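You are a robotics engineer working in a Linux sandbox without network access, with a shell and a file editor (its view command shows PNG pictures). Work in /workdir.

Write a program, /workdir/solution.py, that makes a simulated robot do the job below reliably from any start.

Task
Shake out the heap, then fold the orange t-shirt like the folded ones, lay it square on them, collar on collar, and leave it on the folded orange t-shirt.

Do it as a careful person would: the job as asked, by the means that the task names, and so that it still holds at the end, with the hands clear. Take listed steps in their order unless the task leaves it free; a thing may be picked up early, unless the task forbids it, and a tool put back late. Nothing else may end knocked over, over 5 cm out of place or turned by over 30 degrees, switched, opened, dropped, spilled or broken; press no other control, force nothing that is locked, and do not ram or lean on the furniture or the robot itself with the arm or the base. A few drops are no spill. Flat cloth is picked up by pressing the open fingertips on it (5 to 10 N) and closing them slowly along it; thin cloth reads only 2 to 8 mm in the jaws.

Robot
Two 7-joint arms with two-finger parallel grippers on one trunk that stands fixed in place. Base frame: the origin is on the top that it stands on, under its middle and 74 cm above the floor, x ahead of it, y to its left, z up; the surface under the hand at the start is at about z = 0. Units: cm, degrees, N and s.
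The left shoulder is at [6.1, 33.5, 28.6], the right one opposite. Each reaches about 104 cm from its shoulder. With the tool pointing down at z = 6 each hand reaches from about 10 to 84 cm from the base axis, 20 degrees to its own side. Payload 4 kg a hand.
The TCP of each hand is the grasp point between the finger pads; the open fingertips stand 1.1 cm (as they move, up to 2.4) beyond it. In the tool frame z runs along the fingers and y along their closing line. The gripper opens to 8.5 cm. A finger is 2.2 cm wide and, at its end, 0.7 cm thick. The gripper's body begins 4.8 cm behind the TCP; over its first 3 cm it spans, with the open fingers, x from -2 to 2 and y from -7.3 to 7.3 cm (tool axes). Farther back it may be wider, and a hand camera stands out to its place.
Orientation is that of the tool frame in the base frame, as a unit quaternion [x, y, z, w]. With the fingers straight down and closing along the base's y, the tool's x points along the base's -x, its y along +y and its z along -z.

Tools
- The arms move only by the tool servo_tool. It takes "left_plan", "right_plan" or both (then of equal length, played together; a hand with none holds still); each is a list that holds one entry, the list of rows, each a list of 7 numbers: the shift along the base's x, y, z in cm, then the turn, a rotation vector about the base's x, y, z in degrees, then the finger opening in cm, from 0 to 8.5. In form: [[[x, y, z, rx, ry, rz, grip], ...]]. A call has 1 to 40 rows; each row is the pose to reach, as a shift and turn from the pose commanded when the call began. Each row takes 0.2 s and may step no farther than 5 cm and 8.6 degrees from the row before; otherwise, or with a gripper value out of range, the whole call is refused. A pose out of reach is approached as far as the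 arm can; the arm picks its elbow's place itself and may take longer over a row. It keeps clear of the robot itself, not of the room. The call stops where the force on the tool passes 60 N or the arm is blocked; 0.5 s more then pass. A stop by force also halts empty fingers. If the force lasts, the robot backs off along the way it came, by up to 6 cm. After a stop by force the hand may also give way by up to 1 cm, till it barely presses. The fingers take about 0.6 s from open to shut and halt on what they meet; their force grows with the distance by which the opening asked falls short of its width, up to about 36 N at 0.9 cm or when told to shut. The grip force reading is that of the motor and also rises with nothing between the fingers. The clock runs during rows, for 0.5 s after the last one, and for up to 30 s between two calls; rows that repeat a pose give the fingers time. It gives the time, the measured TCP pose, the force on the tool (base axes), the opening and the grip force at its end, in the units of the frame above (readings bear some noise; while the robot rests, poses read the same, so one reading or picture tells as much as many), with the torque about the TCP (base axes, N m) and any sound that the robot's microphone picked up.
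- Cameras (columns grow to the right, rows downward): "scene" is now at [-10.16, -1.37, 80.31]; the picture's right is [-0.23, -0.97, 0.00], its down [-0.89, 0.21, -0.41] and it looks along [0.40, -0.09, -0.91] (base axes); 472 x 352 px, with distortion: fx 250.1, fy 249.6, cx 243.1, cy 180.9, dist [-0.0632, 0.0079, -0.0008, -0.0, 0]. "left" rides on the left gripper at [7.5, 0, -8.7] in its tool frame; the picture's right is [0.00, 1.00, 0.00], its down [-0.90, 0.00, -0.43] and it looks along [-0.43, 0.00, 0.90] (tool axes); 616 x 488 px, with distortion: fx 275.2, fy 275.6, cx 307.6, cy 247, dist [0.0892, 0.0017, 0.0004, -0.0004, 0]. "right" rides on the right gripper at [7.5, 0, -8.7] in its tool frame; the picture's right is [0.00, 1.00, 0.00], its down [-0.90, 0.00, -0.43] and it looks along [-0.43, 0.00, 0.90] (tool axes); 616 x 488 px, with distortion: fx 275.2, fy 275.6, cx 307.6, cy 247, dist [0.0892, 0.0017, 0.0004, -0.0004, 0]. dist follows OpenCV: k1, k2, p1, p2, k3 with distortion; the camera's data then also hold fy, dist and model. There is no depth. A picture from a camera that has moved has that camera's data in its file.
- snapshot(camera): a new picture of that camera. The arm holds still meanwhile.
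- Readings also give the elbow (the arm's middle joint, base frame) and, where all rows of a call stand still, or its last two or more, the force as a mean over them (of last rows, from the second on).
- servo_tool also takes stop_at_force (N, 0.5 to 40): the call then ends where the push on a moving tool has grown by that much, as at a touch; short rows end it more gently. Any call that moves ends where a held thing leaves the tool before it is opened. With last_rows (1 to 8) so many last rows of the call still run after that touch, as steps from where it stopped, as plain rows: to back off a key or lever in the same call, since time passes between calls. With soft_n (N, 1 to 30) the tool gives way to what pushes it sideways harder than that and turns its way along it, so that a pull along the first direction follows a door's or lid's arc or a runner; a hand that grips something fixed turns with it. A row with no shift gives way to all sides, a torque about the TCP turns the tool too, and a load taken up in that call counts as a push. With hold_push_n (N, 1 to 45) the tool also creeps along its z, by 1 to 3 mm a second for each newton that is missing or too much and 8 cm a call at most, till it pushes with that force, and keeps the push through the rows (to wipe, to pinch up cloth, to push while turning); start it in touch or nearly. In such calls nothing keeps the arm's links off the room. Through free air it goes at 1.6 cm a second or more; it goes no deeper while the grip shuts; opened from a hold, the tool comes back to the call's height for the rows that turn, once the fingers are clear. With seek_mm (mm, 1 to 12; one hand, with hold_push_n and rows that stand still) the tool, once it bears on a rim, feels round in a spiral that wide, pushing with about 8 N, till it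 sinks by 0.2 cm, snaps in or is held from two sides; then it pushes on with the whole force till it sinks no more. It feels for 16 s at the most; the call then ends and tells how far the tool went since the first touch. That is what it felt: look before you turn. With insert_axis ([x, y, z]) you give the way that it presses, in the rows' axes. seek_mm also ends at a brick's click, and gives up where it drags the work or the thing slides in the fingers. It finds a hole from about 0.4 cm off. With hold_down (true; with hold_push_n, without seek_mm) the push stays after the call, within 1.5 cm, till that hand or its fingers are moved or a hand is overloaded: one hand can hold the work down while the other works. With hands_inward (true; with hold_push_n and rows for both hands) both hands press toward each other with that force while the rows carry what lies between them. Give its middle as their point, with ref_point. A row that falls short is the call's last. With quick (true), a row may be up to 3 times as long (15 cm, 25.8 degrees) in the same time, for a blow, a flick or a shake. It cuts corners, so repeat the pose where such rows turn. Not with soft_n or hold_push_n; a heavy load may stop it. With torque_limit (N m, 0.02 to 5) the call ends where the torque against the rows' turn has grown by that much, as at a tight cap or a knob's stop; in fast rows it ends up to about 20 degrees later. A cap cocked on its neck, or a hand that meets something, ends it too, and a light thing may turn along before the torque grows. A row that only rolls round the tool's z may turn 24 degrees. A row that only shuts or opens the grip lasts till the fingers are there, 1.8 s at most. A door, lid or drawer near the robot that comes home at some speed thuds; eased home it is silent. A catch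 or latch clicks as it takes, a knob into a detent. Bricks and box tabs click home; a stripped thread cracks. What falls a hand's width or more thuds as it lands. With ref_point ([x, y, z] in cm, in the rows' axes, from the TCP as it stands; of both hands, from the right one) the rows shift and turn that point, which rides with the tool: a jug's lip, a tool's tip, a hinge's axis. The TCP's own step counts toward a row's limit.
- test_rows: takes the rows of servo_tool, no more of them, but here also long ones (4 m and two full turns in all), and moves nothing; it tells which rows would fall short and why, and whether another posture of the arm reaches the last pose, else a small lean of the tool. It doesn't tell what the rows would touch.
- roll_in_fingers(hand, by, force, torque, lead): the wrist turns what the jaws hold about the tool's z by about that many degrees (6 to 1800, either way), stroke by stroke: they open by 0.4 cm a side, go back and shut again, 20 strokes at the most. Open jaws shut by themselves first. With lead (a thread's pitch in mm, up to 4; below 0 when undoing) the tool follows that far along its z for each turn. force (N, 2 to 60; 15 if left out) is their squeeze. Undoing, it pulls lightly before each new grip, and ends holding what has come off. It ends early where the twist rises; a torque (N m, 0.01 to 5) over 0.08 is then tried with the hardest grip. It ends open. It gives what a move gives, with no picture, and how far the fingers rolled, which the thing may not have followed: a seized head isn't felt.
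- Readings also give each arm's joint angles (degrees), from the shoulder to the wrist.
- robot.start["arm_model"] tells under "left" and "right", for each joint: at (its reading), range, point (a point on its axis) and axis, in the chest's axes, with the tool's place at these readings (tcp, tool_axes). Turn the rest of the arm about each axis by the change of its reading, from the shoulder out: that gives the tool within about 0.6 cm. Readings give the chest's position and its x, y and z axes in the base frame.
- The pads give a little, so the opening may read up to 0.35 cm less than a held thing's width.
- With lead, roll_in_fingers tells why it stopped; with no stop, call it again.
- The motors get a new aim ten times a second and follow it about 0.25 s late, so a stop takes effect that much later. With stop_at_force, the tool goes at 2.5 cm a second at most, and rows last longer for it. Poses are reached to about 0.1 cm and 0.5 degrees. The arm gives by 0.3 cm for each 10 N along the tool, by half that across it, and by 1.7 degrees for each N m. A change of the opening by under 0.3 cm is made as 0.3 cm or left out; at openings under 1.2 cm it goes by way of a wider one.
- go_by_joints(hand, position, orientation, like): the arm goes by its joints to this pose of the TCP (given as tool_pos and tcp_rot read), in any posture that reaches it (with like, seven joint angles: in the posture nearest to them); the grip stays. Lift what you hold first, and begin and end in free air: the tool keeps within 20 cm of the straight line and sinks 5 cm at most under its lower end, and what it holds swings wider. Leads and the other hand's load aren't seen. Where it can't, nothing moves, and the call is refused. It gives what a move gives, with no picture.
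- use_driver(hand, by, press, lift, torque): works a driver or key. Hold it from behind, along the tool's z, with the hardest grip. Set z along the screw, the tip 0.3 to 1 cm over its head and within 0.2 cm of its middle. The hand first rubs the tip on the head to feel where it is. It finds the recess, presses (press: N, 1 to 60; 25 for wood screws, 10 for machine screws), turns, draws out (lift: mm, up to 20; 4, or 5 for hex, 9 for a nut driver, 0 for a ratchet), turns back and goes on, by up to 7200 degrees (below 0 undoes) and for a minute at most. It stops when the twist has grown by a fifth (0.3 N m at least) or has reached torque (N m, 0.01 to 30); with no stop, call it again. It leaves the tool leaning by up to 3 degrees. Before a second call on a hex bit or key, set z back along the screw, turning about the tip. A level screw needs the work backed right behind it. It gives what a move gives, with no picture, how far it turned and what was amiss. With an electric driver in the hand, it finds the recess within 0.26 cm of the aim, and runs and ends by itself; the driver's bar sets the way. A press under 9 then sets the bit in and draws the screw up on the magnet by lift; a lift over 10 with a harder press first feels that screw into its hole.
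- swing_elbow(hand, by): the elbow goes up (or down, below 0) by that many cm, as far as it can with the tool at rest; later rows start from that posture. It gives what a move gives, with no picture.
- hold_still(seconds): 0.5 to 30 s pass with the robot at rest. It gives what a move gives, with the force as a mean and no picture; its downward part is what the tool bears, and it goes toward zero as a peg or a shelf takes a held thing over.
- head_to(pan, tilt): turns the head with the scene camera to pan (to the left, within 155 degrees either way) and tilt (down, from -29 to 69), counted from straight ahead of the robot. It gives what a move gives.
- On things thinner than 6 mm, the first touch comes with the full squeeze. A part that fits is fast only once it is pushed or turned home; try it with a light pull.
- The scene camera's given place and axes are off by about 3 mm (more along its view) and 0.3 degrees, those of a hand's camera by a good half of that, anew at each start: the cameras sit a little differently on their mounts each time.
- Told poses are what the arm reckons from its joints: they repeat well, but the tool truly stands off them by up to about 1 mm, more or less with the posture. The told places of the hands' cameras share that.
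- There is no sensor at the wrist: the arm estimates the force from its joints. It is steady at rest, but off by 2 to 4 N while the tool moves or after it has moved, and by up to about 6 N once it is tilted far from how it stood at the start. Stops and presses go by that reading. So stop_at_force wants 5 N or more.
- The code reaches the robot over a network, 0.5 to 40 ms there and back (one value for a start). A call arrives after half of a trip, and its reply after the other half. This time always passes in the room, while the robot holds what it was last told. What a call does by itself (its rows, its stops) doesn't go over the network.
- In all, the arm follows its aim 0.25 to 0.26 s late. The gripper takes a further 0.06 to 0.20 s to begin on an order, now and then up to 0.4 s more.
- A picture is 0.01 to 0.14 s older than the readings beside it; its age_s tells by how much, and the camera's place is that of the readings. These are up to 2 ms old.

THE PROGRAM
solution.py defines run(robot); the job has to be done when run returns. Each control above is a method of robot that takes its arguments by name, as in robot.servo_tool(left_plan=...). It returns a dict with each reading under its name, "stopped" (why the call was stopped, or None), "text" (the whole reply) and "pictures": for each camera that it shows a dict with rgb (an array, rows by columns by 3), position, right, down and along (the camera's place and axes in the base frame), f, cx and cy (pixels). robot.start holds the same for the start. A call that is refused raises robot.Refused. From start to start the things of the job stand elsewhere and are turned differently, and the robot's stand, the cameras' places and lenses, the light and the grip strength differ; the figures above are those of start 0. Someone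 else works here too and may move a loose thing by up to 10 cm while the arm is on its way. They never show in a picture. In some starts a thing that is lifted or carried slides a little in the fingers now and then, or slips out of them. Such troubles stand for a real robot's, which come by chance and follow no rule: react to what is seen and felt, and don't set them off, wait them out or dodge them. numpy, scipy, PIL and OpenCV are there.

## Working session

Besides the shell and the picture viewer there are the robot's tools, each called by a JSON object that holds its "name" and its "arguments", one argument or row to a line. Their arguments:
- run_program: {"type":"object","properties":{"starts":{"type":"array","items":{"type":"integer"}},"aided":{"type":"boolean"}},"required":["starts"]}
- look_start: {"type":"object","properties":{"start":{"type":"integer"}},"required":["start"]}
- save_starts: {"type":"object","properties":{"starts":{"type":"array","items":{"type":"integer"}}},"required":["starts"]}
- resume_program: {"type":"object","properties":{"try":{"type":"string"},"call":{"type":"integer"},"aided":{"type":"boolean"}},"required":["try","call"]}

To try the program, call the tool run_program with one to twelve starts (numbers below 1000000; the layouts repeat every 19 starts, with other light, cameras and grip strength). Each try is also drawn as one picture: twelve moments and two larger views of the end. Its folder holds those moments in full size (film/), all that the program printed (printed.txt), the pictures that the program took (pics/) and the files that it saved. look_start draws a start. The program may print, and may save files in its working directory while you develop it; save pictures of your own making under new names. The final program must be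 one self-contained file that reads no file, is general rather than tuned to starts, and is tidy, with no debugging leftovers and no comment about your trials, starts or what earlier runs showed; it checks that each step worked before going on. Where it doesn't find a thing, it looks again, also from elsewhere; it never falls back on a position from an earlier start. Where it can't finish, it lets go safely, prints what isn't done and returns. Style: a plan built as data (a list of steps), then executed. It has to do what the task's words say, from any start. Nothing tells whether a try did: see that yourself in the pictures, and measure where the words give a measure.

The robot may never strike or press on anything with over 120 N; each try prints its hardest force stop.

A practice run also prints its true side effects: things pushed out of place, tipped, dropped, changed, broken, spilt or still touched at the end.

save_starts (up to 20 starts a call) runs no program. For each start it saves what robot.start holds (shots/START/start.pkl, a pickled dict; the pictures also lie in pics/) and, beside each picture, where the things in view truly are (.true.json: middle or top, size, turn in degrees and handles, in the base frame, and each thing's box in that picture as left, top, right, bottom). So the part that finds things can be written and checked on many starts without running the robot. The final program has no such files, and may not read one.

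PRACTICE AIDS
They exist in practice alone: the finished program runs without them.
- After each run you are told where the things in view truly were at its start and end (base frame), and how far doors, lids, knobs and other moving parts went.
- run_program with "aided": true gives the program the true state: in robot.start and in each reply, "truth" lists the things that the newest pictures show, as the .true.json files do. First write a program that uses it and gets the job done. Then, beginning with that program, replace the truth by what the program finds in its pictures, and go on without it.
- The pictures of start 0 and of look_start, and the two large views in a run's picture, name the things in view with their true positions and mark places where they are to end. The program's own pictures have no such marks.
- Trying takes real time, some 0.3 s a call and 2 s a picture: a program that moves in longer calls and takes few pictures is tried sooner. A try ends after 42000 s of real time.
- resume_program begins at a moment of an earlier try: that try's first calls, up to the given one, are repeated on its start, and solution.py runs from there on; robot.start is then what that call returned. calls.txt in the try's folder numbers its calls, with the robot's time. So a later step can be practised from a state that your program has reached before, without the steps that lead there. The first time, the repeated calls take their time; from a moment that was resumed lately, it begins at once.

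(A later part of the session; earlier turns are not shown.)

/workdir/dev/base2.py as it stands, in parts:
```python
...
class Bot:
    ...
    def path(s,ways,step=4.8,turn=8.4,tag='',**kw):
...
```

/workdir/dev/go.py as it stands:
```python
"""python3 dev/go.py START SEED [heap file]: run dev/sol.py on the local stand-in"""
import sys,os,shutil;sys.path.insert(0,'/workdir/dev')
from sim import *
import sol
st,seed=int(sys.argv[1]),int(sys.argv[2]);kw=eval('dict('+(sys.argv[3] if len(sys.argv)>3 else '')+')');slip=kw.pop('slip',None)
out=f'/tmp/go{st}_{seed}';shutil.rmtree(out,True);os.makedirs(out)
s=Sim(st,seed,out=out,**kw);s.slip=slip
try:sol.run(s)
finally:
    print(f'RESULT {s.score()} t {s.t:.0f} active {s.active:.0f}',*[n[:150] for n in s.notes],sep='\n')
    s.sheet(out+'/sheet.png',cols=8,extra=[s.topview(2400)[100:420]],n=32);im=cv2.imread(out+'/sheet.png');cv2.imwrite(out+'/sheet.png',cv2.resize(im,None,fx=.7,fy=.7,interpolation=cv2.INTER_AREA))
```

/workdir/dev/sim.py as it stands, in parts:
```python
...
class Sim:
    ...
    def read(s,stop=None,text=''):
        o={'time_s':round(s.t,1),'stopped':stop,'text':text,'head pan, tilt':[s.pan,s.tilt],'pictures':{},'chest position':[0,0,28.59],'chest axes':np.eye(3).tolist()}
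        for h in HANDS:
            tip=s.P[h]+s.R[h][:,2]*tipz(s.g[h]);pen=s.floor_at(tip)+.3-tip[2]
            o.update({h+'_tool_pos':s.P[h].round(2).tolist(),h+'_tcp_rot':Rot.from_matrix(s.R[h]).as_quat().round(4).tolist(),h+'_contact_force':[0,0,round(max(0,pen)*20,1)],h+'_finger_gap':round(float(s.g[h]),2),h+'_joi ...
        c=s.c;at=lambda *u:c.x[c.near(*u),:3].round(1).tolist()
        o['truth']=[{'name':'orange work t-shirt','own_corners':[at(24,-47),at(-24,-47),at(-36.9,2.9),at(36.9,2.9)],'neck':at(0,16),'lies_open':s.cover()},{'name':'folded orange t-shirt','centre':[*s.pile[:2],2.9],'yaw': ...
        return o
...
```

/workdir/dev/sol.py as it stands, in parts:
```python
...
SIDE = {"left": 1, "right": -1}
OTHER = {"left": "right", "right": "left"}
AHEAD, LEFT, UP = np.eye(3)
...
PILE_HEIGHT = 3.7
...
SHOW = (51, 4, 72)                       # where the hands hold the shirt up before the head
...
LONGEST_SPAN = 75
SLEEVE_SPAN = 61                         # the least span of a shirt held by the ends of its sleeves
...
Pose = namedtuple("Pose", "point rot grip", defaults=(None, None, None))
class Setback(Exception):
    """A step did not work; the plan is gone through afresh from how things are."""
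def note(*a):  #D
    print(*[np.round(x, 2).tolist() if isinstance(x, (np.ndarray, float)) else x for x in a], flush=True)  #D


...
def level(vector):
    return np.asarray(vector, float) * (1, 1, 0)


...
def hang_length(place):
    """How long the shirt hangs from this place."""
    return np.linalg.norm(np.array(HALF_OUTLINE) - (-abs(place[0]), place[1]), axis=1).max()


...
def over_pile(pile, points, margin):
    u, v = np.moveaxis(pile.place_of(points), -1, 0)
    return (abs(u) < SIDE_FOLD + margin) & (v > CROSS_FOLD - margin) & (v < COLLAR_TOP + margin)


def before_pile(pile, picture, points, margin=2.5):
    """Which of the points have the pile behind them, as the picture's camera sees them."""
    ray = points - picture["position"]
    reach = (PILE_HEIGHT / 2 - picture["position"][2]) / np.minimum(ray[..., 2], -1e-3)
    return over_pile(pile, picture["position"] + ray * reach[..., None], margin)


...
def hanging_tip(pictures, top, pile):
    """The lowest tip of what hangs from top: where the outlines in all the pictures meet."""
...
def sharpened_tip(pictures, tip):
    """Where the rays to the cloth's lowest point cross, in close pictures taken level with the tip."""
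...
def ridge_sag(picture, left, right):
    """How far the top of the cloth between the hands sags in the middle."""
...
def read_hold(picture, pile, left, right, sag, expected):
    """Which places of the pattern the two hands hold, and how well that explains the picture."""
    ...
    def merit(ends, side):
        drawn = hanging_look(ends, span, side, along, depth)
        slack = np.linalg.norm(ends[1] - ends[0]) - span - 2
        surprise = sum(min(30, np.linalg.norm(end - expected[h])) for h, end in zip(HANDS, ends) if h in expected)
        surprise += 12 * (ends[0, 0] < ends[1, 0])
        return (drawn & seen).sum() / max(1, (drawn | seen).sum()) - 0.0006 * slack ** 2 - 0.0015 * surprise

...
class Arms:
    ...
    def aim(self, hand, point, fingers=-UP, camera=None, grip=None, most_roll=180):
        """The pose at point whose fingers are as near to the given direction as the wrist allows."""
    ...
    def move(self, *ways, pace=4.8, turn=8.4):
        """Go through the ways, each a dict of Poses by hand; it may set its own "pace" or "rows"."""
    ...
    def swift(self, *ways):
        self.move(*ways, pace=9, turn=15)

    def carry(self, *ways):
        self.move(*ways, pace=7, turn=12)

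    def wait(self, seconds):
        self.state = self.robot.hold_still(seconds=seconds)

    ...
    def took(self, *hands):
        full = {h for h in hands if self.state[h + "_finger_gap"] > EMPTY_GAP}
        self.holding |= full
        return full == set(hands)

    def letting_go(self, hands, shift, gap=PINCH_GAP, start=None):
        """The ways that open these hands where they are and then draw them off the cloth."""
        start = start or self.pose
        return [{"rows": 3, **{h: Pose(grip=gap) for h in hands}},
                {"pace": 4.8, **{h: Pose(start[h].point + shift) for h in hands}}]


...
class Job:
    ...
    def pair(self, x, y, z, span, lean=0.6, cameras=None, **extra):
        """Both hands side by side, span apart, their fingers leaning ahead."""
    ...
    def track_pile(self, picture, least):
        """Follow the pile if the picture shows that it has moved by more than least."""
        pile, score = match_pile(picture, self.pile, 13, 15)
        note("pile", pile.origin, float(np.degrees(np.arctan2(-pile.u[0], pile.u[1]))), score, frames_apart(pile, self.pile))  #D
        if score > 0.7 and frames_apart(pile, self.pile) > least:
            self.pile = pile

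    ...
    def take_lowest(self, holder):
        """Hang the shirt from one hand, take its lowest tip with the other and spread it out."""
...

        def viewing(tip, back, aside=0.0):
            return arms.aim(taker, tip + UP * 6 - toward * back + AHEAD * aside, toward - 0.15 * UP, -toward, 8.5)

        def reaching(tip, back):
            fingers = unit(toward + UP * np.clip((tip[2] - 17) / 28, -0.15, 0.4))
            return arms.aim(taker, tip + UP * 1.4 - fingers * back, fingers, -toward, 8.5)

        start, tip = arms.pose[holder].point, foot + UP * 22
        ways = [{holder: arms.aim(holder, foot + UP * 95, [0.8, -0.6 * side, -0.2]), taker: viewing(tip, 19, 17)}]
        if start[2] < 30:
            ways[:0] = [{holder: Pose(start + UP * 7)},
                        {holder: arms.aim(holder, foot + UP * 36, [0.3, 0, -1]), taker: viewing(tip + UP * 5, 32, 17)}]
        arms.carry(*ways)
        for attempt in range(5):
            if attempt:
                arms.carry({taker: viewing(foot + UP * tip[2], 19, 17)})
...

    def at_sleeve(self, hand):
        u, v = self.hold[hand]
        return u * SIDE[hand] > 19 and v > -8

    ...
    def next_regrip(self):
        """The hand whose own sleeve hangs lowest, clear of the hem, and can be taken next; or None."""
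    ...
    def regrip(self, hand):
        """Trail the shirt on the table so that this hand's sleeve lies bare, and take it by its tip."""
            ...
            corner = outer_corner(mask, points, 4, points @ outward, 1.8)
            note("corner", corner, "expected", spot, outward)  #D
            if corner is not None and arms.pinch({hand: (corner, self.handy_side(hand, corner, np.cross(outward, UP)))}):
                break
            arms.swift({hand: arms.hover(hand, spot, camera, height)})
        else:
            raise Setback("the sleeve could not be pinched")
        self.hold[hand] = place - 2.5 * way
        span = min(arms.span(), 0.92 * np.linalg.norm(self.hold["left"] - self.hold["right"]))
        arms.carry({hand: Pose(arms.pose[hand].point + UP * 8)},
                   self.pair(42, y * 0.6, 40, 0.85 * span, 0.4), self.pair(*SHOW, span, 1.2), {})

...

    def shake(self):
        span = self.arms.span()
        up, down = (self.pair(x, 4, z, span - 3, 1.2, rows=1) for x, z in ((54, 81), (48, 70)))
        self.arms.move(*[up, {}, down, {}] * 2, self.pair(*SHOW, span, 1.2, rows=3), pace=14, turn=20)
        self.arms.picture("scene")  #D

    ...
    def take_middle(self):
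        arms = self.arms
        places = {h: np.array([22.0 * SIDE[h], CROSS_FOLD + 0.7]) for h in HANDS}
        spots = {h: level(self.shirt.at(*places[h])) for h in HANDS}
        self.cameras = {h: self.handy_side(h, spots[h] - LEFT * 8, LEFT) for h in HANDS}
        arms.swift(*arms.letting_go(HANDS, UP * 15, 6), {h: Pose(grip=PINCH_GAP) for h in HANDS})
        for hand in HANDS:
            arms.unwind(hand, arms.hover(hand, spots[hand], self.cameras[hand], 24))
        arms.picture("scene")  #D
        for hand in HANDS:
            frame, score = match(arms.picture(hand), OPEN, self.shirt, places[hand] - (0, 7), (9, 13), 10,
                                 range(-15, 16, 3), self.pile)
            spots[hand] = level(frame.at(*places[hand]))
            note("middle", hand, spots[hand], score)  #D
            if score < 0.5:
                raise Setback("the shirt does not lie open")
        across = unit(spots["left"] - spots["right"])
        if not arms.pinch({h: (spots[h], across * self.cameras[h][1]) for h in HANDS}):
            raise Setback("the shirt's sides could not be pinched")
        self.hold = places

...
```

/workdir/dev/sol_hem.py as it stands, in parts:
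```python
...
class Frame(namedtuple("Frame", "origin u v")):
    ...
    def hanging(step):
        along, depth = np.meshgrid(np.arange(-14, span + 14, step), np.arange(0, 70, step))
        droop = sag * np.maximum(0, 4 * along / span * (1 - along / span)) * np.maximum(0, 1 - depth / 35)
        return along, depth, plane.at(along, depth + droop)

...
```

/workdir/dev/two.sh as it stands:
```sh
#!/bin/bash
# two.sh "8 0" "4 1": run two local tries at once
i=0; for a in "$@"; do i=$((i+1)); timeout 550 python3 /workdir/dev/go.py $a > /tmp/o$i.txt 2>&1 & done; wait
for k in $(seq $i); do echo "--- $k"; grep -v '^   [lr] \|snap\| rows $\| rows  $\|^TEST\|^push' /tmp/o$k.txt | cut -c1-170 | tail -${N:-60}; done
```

```bash
cd /workdir; python3 - <<'E'
s=open('dev/sol.py').read()
def rep(a,b):
    global s
    assert a in s,a
    s=s.replace(a,b)
def between(a,b,new):
    global s
    i=s.index(a);j=s.index(b,i) if b else len(s)
    s=s[:i]+new+s[j:]
rep('''    reach = (PILE_HEIGHT / 2 - picture["position"][2]) / np.minimum(ray[..., 2], -1e-3)
    return over_pile(pile, picture["position"] + ray * reach[..., None], margin)
''','''    ray = ray / np.minimum(ray[..., 2:], -1e-3)
    return np.any([over_pile(pile, picture["position"] + ray * (z - picture["position"][2]), margin)
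                   for z in (0, PILE_HEIGHT)], axis=0)
''')
rep('''        surprise = sum(min(30, np.linalg.norm(end - expected[h])) for h, end in zip(HANDS, ends) if h in expected)
''','''        surprise = sum(min(30, np.linalg.norm(end - expected[h]), 8 + np.linalg.norm(end * (-1, 1) - expected[h]))
                       for h, end in zip(HANDS, ends) if h in expected)
''')
between('        start, tip = arms.pose[holder].point','    def at_sleeve','''        def hanging(height):
            return arms.aim(holder, foot + UP * height, [0.8, -0.6 * side, (height - 100) / 25])

        start, height, tip = arms.pose[holder].point, 95, foot + UP * 21
        ways = [{holder: hanging(height), taker: viewing(tip, 19, 17)}]
        if start[2] < 30:
            ways[:0] = [{holder: Pose(start + UP * 7)},
                        {holder: arms.aim(holder, foot + UP * 36, [0.3, 0, -1]), taker: viewing(tip + UP * 5, 32, 17)}]
        for _ in range(6):
            arms.carry(*ways)
            arms.wait(0.8)
            pictures = [arms.picture(taker)]
            tip = hanging_tip([*pictures, arms.picture("scene")], arms.tip(holder), self.pile)
            note("tip", tip)  #D
            if tip is None or tip[2] > 28:
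                height = max(45, height - (20 if tip is None else tip[2] - 20))
                ways = [{holder: hanging(height), taker: viewing(foot + UP * 20, 19, 17)}]
                continue
            if tip[2] < 17:
                arms.swift({taker: viewing(foot + UP * max(tip[2], 13), 19, 17)})
                pictures = [arms.picture(taker)]
            ways = [{taker: viewing(foot + UP * max(tip[2], 13), 19, 17)}]
            arms.swift({taker: viewing(level(tip + foot) / 2 + UP * max(tip[2], 13), 16)})
            pictures.append(arms.picture(taker))
            tip = hanging_tip([*pictures, arms.picture("scene")], arms.tip(holder), self.pile)
            note("tip", tip)  #D
            if tip is None:
                continue
            tip = sharpened_tip(pictures, tip)
            note("tip", tip)  #D
            arms.move({taker: reaching(tip, 11)}, {taker: reaching(tip, -0.3)}, {}, {taker: Pose(grip=0), "rows": 3})
            if arms.took(taker):
                break
            ways[:0] = [{taker: reaching(tip, 15)}]
        else:
            raise Setback("the hanging shirt could not be gripped")
        length = arms.span()
        arms.carry(self.pair(*SHOW, min(length - 2, LONGEST_SPAN), 1.2), {})
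        self.look_at_hold(min(length + 3, LONGEST_SPAN))

    def look_at_hold(self, widest):
        """Draw the shirt taut between the hands and read from its look where they hold it."""
        arms = self.arms
        for tries_left in (3, 2, 1, 0):
            picture = arms.picture("scene")
            sag, span = ridge_sag(picture, arms.tip("left"), arms.tip("right")), arms.span()
            note("sag", sag, span)  #D
            if sag < 0.08 * span or span > widest - 1 or not tries_left:
                break
            slack = 8 * sag ** 2 / (3 * span)
            arms.move(self.pair(*SHOW, min(span + np.clip(slack, 1, 8), widest), 1.2, rows=2), {})
        self.track_pile(picture, 4)
        hold, score = read_hold(picture, self.pile, arms.tip("left"), arms.tip("right"), sag, self.hold)
        note("hold", hold, score)  #D
        self.hold = hold if score > 0.7 else {}

''')
between('        span = min(arms.span(), 0.92 * np','    def shake','''        length = np.linalg.norm(self.hold["left"] - self.hold["right"])
        span = min(arms.span(), 0.88 * length)
        arms.carry({hand: Pose(arms.pose[hand].point + UP * 8)},
                   self.pair(42, y * 0.6, 40, 0.85 * span, 0.4), self.pair(*SHOW, span, 1.2), {})
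        self.look_at_hold(length if self.at_sleeve(OTHER[hand]) else 0.88 * length)

    def take_sleeves(self):
        """Change the hold, hand by hand, till each hand has the end of its own sleeve."""
        arms, kept = self.arms, None
        for attempt in range(8):
            if len(arms.holding) == 1:
                newest = OTHER[min(arms.holding)]
                self.hold.pop(newest, None)
                self.take_lowest(OTHER[newest])
            else:
                newest, kept = self.next_regrip(), None
                self.regrip(newest)
            if self.hold and all(self.at_sleeve(h) for h in HANDS) and arms.span() > SLEEVE_SPAN - attempt / 2:
                return
            if not self.next_regrip():
                outermost = max(self.hold, key=lambda h: hang_length(self.hold[h]) + 20 * self.at_sleeve(h), default=newest)
                kept = outermost if outermost != kept else newest
                arms.carry(*arms.letting_go([OTHER[kept]], LEFT * SIDE[kept] * -8, 8.5))
        raise Setback("the sleeves were not found")

''')
rep('''            if score < 0.5:
                raise Setback("the shirt does not lie open")''','''            if score < 0.62:
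                raise Setback("the shirt does not lie open")''')
open('dev/sol.py','w').write(s)
E
cat > dev/batch.sh <<'E'
#!/bin/bash
# batch.sh NAME "args" ... : local tries in the background, on a frozen copy of the program
n=$1; shift; mkdir -p /tmp/b_$n; cp /workdir/dev/sol.py /tmp/b_$n/sol.py
sed "s#^import sol#sys.path.insert(0,'/tmp/b_$n');import sol#" /workdir/dev/go.py > /tmp/b_$n/go.py
printf '%s\n' "$@" | xargs -P2 -d '\n' -I{} bash -c 'a=$0; timeout 1500 python3 /tmp/b_'$n'/go.py $a > "/tmp/b_'$n'/o_$(echo $a | cut -d" " -f1,2 | tr " " _).txt" 2>&1' {}
E
cat > dev/bsum.sh <<'E'
#!/bin/bash
for f in /tmp/b_$1/o_*.txt; do echo "$(basename $f .txt): holds $(grep -c '^hold' $f) regrips $(grep -c '^corner' $f) | $(grep '^could not\|^not done\|Error' $f | cut -c1-75 | sed 's/could not //' | tr '\n' ';') $(grep ^RESULT $f | sed 's/(+-[0-9.]*)//g')"; done
E
chmod +x dev/batch.sh dev/bsum.sh; N=30 dev/two.sh "4 1" "0 3 heap='odd'" | cut -c1-130 | tail -70
```

```text
--- 1
edge [40.32, 62.62, 0.0] [26.96, 68.96, 0.0]
== take it by both sleeves
tip [44.85, 35.44, 57.3]
could not take it by both sleeves: a hand did not get to its place
== free the hands
[49s sim 40.1] joints  
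[77s sim 50.0] joints  
== find the pile
== take the shirt by its edge
== take it by both sleeves
tip [47.05, 37.22, 61.5]
could not take it by both sleeves: a hand did not get to its place
== free the hands
[123s sim 63.1] joints  
[161s sim 73.0] joints  
== find the pile
== take the shirt by its edge
== take it by both sleeves
tip [46.75, 37.59, 61.5]
could not take it by both sleeves: a hand did not get to its place
== free the hands
[232s sim 86.1] joints  
[313s sim 96.0] joints  
== find the pile
== take the shirt by its edge
== take it by both sleeves
tip [46.47, 39.26, 65.0]
could not take it by both sleeves: a hand did not get to its place
== free the hands
[467s sim 109.0] joints  
--- 2
== take it by its middle
[215s sim 156.8] joints  
[215s sim 160.2] joints  
middle left [39.93, 23.7, 0.0] 0.81
middle right [36.62, -16.25, 0.0] 0.82
== lay it down doubled
== take it along one side
[230s sim 176.0] joints  
[230s sim 182.1] joints  
pile [39.94, -40.01, 3.7] 12.1 0.82 0.0
doubled [38.16, -8.3, 0.3] [0.03, 1.0, 0.0] expected [37.7, -13.26, 0.3] 0.78 print [-3.95, -1.39] [-0.01, 1.0, 0.0] 0.2 4.98
== fold it onto the pile
== check it
[250s sim 201.1] joints  
check [-2.55, -0.87] [-0.16, 0.99, 0.0] [-0.21, 0.98, 0.0] 0.22 3.81 [np.float64(0.5625), np.float64(0.0), np.float64(0.0), np.flo
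the shirt lies folded on the pile
RESULT along -16.0..17.5 (+-18.2) across -12.5..14.5 (+-13.8) top 5.5 neck -14.0,-2.4,3.8 t 201 active 150
24.4 left grips 64 at [(-20, 0), (-20, 4), (-20, 8), (-20, 12), (-16, -8), (-16, -4), (-16, 4), (-12, -16), (-12, 0), (-12, 4), (-
37.6 right grips 15 at [(12, -48), (12, -44), (16, -48), (16, -44), (20, -44)]
50.7 left grips 7 at [(-36, 0), (-36, 4), (-32, 4), (-32, 8)]
65.0 left grips 6 at [(32, -4), (32, 0), (36, 0)]
81.6 right grips 18 at [(-36, 0), (-36, 4), (-32, 4), (-28, 4), (-28, 8), (-24, 4), (-24, 8)]
97.8 right grips 1 at [(-24, -48)]
107.7 torn out of left
124.6 left grips 1 at [(28, 4)]
137.6 right grips 8 at [(-36, 0), (-32, -4), (-32, 0), (-28, -4)]
162.2 left grips 6 at [(20, -16), (20, -12), (24, -16), (24, -12)]
162.2 right grips 5 at [(-24, -16), (-20, -16)]
186.6 left grips 10 at [(16, -44), (16, 12), (20, -44)]
186.6 right grips 12 at [(16, -20), (16, -12), (20, -20), (20, -12)]
```

```bash
cd /workdir; wc dev/sol.py; cat dev/two.sh; tail -30 /tmp/o1.txt
```

```text
  938  5789 48068 dev/sol.py
#!/bin/bash
# two.sh "8 0" "4 1": run two local tries at once
i=0; for a in "$@"; do i=$((i+1)); timeout 550 python3 /workdir/dev/go.py $a > /tmp/o$i.txt 2>&1 & done; wait
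for k in $(seq $i); do echo "--- $k"; grep -v '^   [lr] \|snap\| rows $\| rows  $\|^TEST\|^push' /tmp/o$k.txt | cut -c1-170 | tail -${N:-60}; done
[232s sim 86.1] joints  
   l [29.9, 26.2, 38.4] F[0, 0, 0] gap 0.25 q[140, -46, -1, 140, 48, 117, 175] 
   r [38.3, -46.9, 45.1] F[0, 0, 0] gap 8.5 q[-12, -2, 13, 83, -2, 89, 15]
[237s sim 86.8] 1 rows  
   l [29.9, 26.2, 38.4] F[0, 0, 0] gap 0.25 q[140, -46, -1, 140, 48, 117, 175] 
   r [38.3, -46.9, 45.1] F[0, 0, 0] gap 8.5 q[-12, -2, 13, 83, -2, 89, 15]
[313s sim 96.0] joints  
   l [42.0, 26.2, 45.0] F[0, 0, 0] gap 0.25 q[6, -4, -6, 87, 3, 81, 1] 
   r [38.3, -46.9, 45.1] F[0, 0, 0] gap 8.5 q[-12, -2, 13, 83, -2, 89, 15]
== find the pile
== take the shirt by its edge
== take it by both sleeves
[350s sim 99.3] 14 rows  
   l [42.0, 36.3, 95.0] F[0, 0, 0] gap 0.25 q[89, -34, 27, 45, 35, 67, 150] 
   r [59.0, 17.3, 27.0] F[0, 0, 0] gap 8.5 q[14, 55, -12, 80, -92, 62, -45]
[360s sim ] snap right  T [[44.9, 35.2, 80.5], [41.5, 37.5, 87.2], [45.0, 37.5, 65.1], [43.6, 35.8, 79.1]] [39.5, 38.1, 75.6] 0.03
[361s sim ] snap scene  T [[44.9, 35.2, 80.5], [41.3, 37.5, 87.4], [45.3, 37.5, 65.1], [43.6, 35.6, 79.1]] [39.5, 37.8, 75.6] 0.03
tip [46.47, 39.26, 65.0]
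TEST would fall short {'left': [(4, 2.1, [138, -51, -20, 55, 95, 113, 175]), (5, 4.7, [141, -54, -21, 65, 92, 117, 175]), (6, 7.4, [140, -58, -18, 72, 85, 117, 175]), (7, 10.2, [139, -61, -16, 78, 79, 117, 175]), (8, 13.1, [138, -63, -13, 85, 73, 117, 175]), (9, 16.1, [138, -65, -11, 92, 68, 117, 175]), (10, 19.2, [138, -65, -9, 99, 64, 117, 175]), (11, 22.2, [137, -64, -7, 107, 60, 117, 175]), (12, 25
[406s sim 104.0] 14 rows  
   l [29.6, 27.3, 35.2] F[0, 0, 0] gap 0.25 q[144, -46, -1, 144, 42, 117, 175] 
   r [59.0, 17.3, 26.0] F[0, 0, 0] gap 8.5 q[14, 56, -12, 80, -92, 62, -44]
could not take it by both sleeves: a hand did not get to its place
== free the hands
[467s sim 109.0] joints  
   l [29.6, 27.3, 35.2] F[0, 0, 0] gap 0.25 q[144, -46, -1, 144, 42, 117, 175] 
   r [38.3, -46.9, 45.1] F[0, 0, 0] gap 8.5 q[-12, -2, 13, 83, -2, 89, 15]
[475s sim 109.7] 1 rows  
   l [29.6, 27.3, 35.2] F[0, 0, 0] gap 0.25 q[144, -46, -1, 144, 42, 117, 175] 
   r [38.3, -46.9, 45.1] F[0, 0, 0] gap 8.5 q[-12, -2, 13, 83, -2, 89, 15]
```

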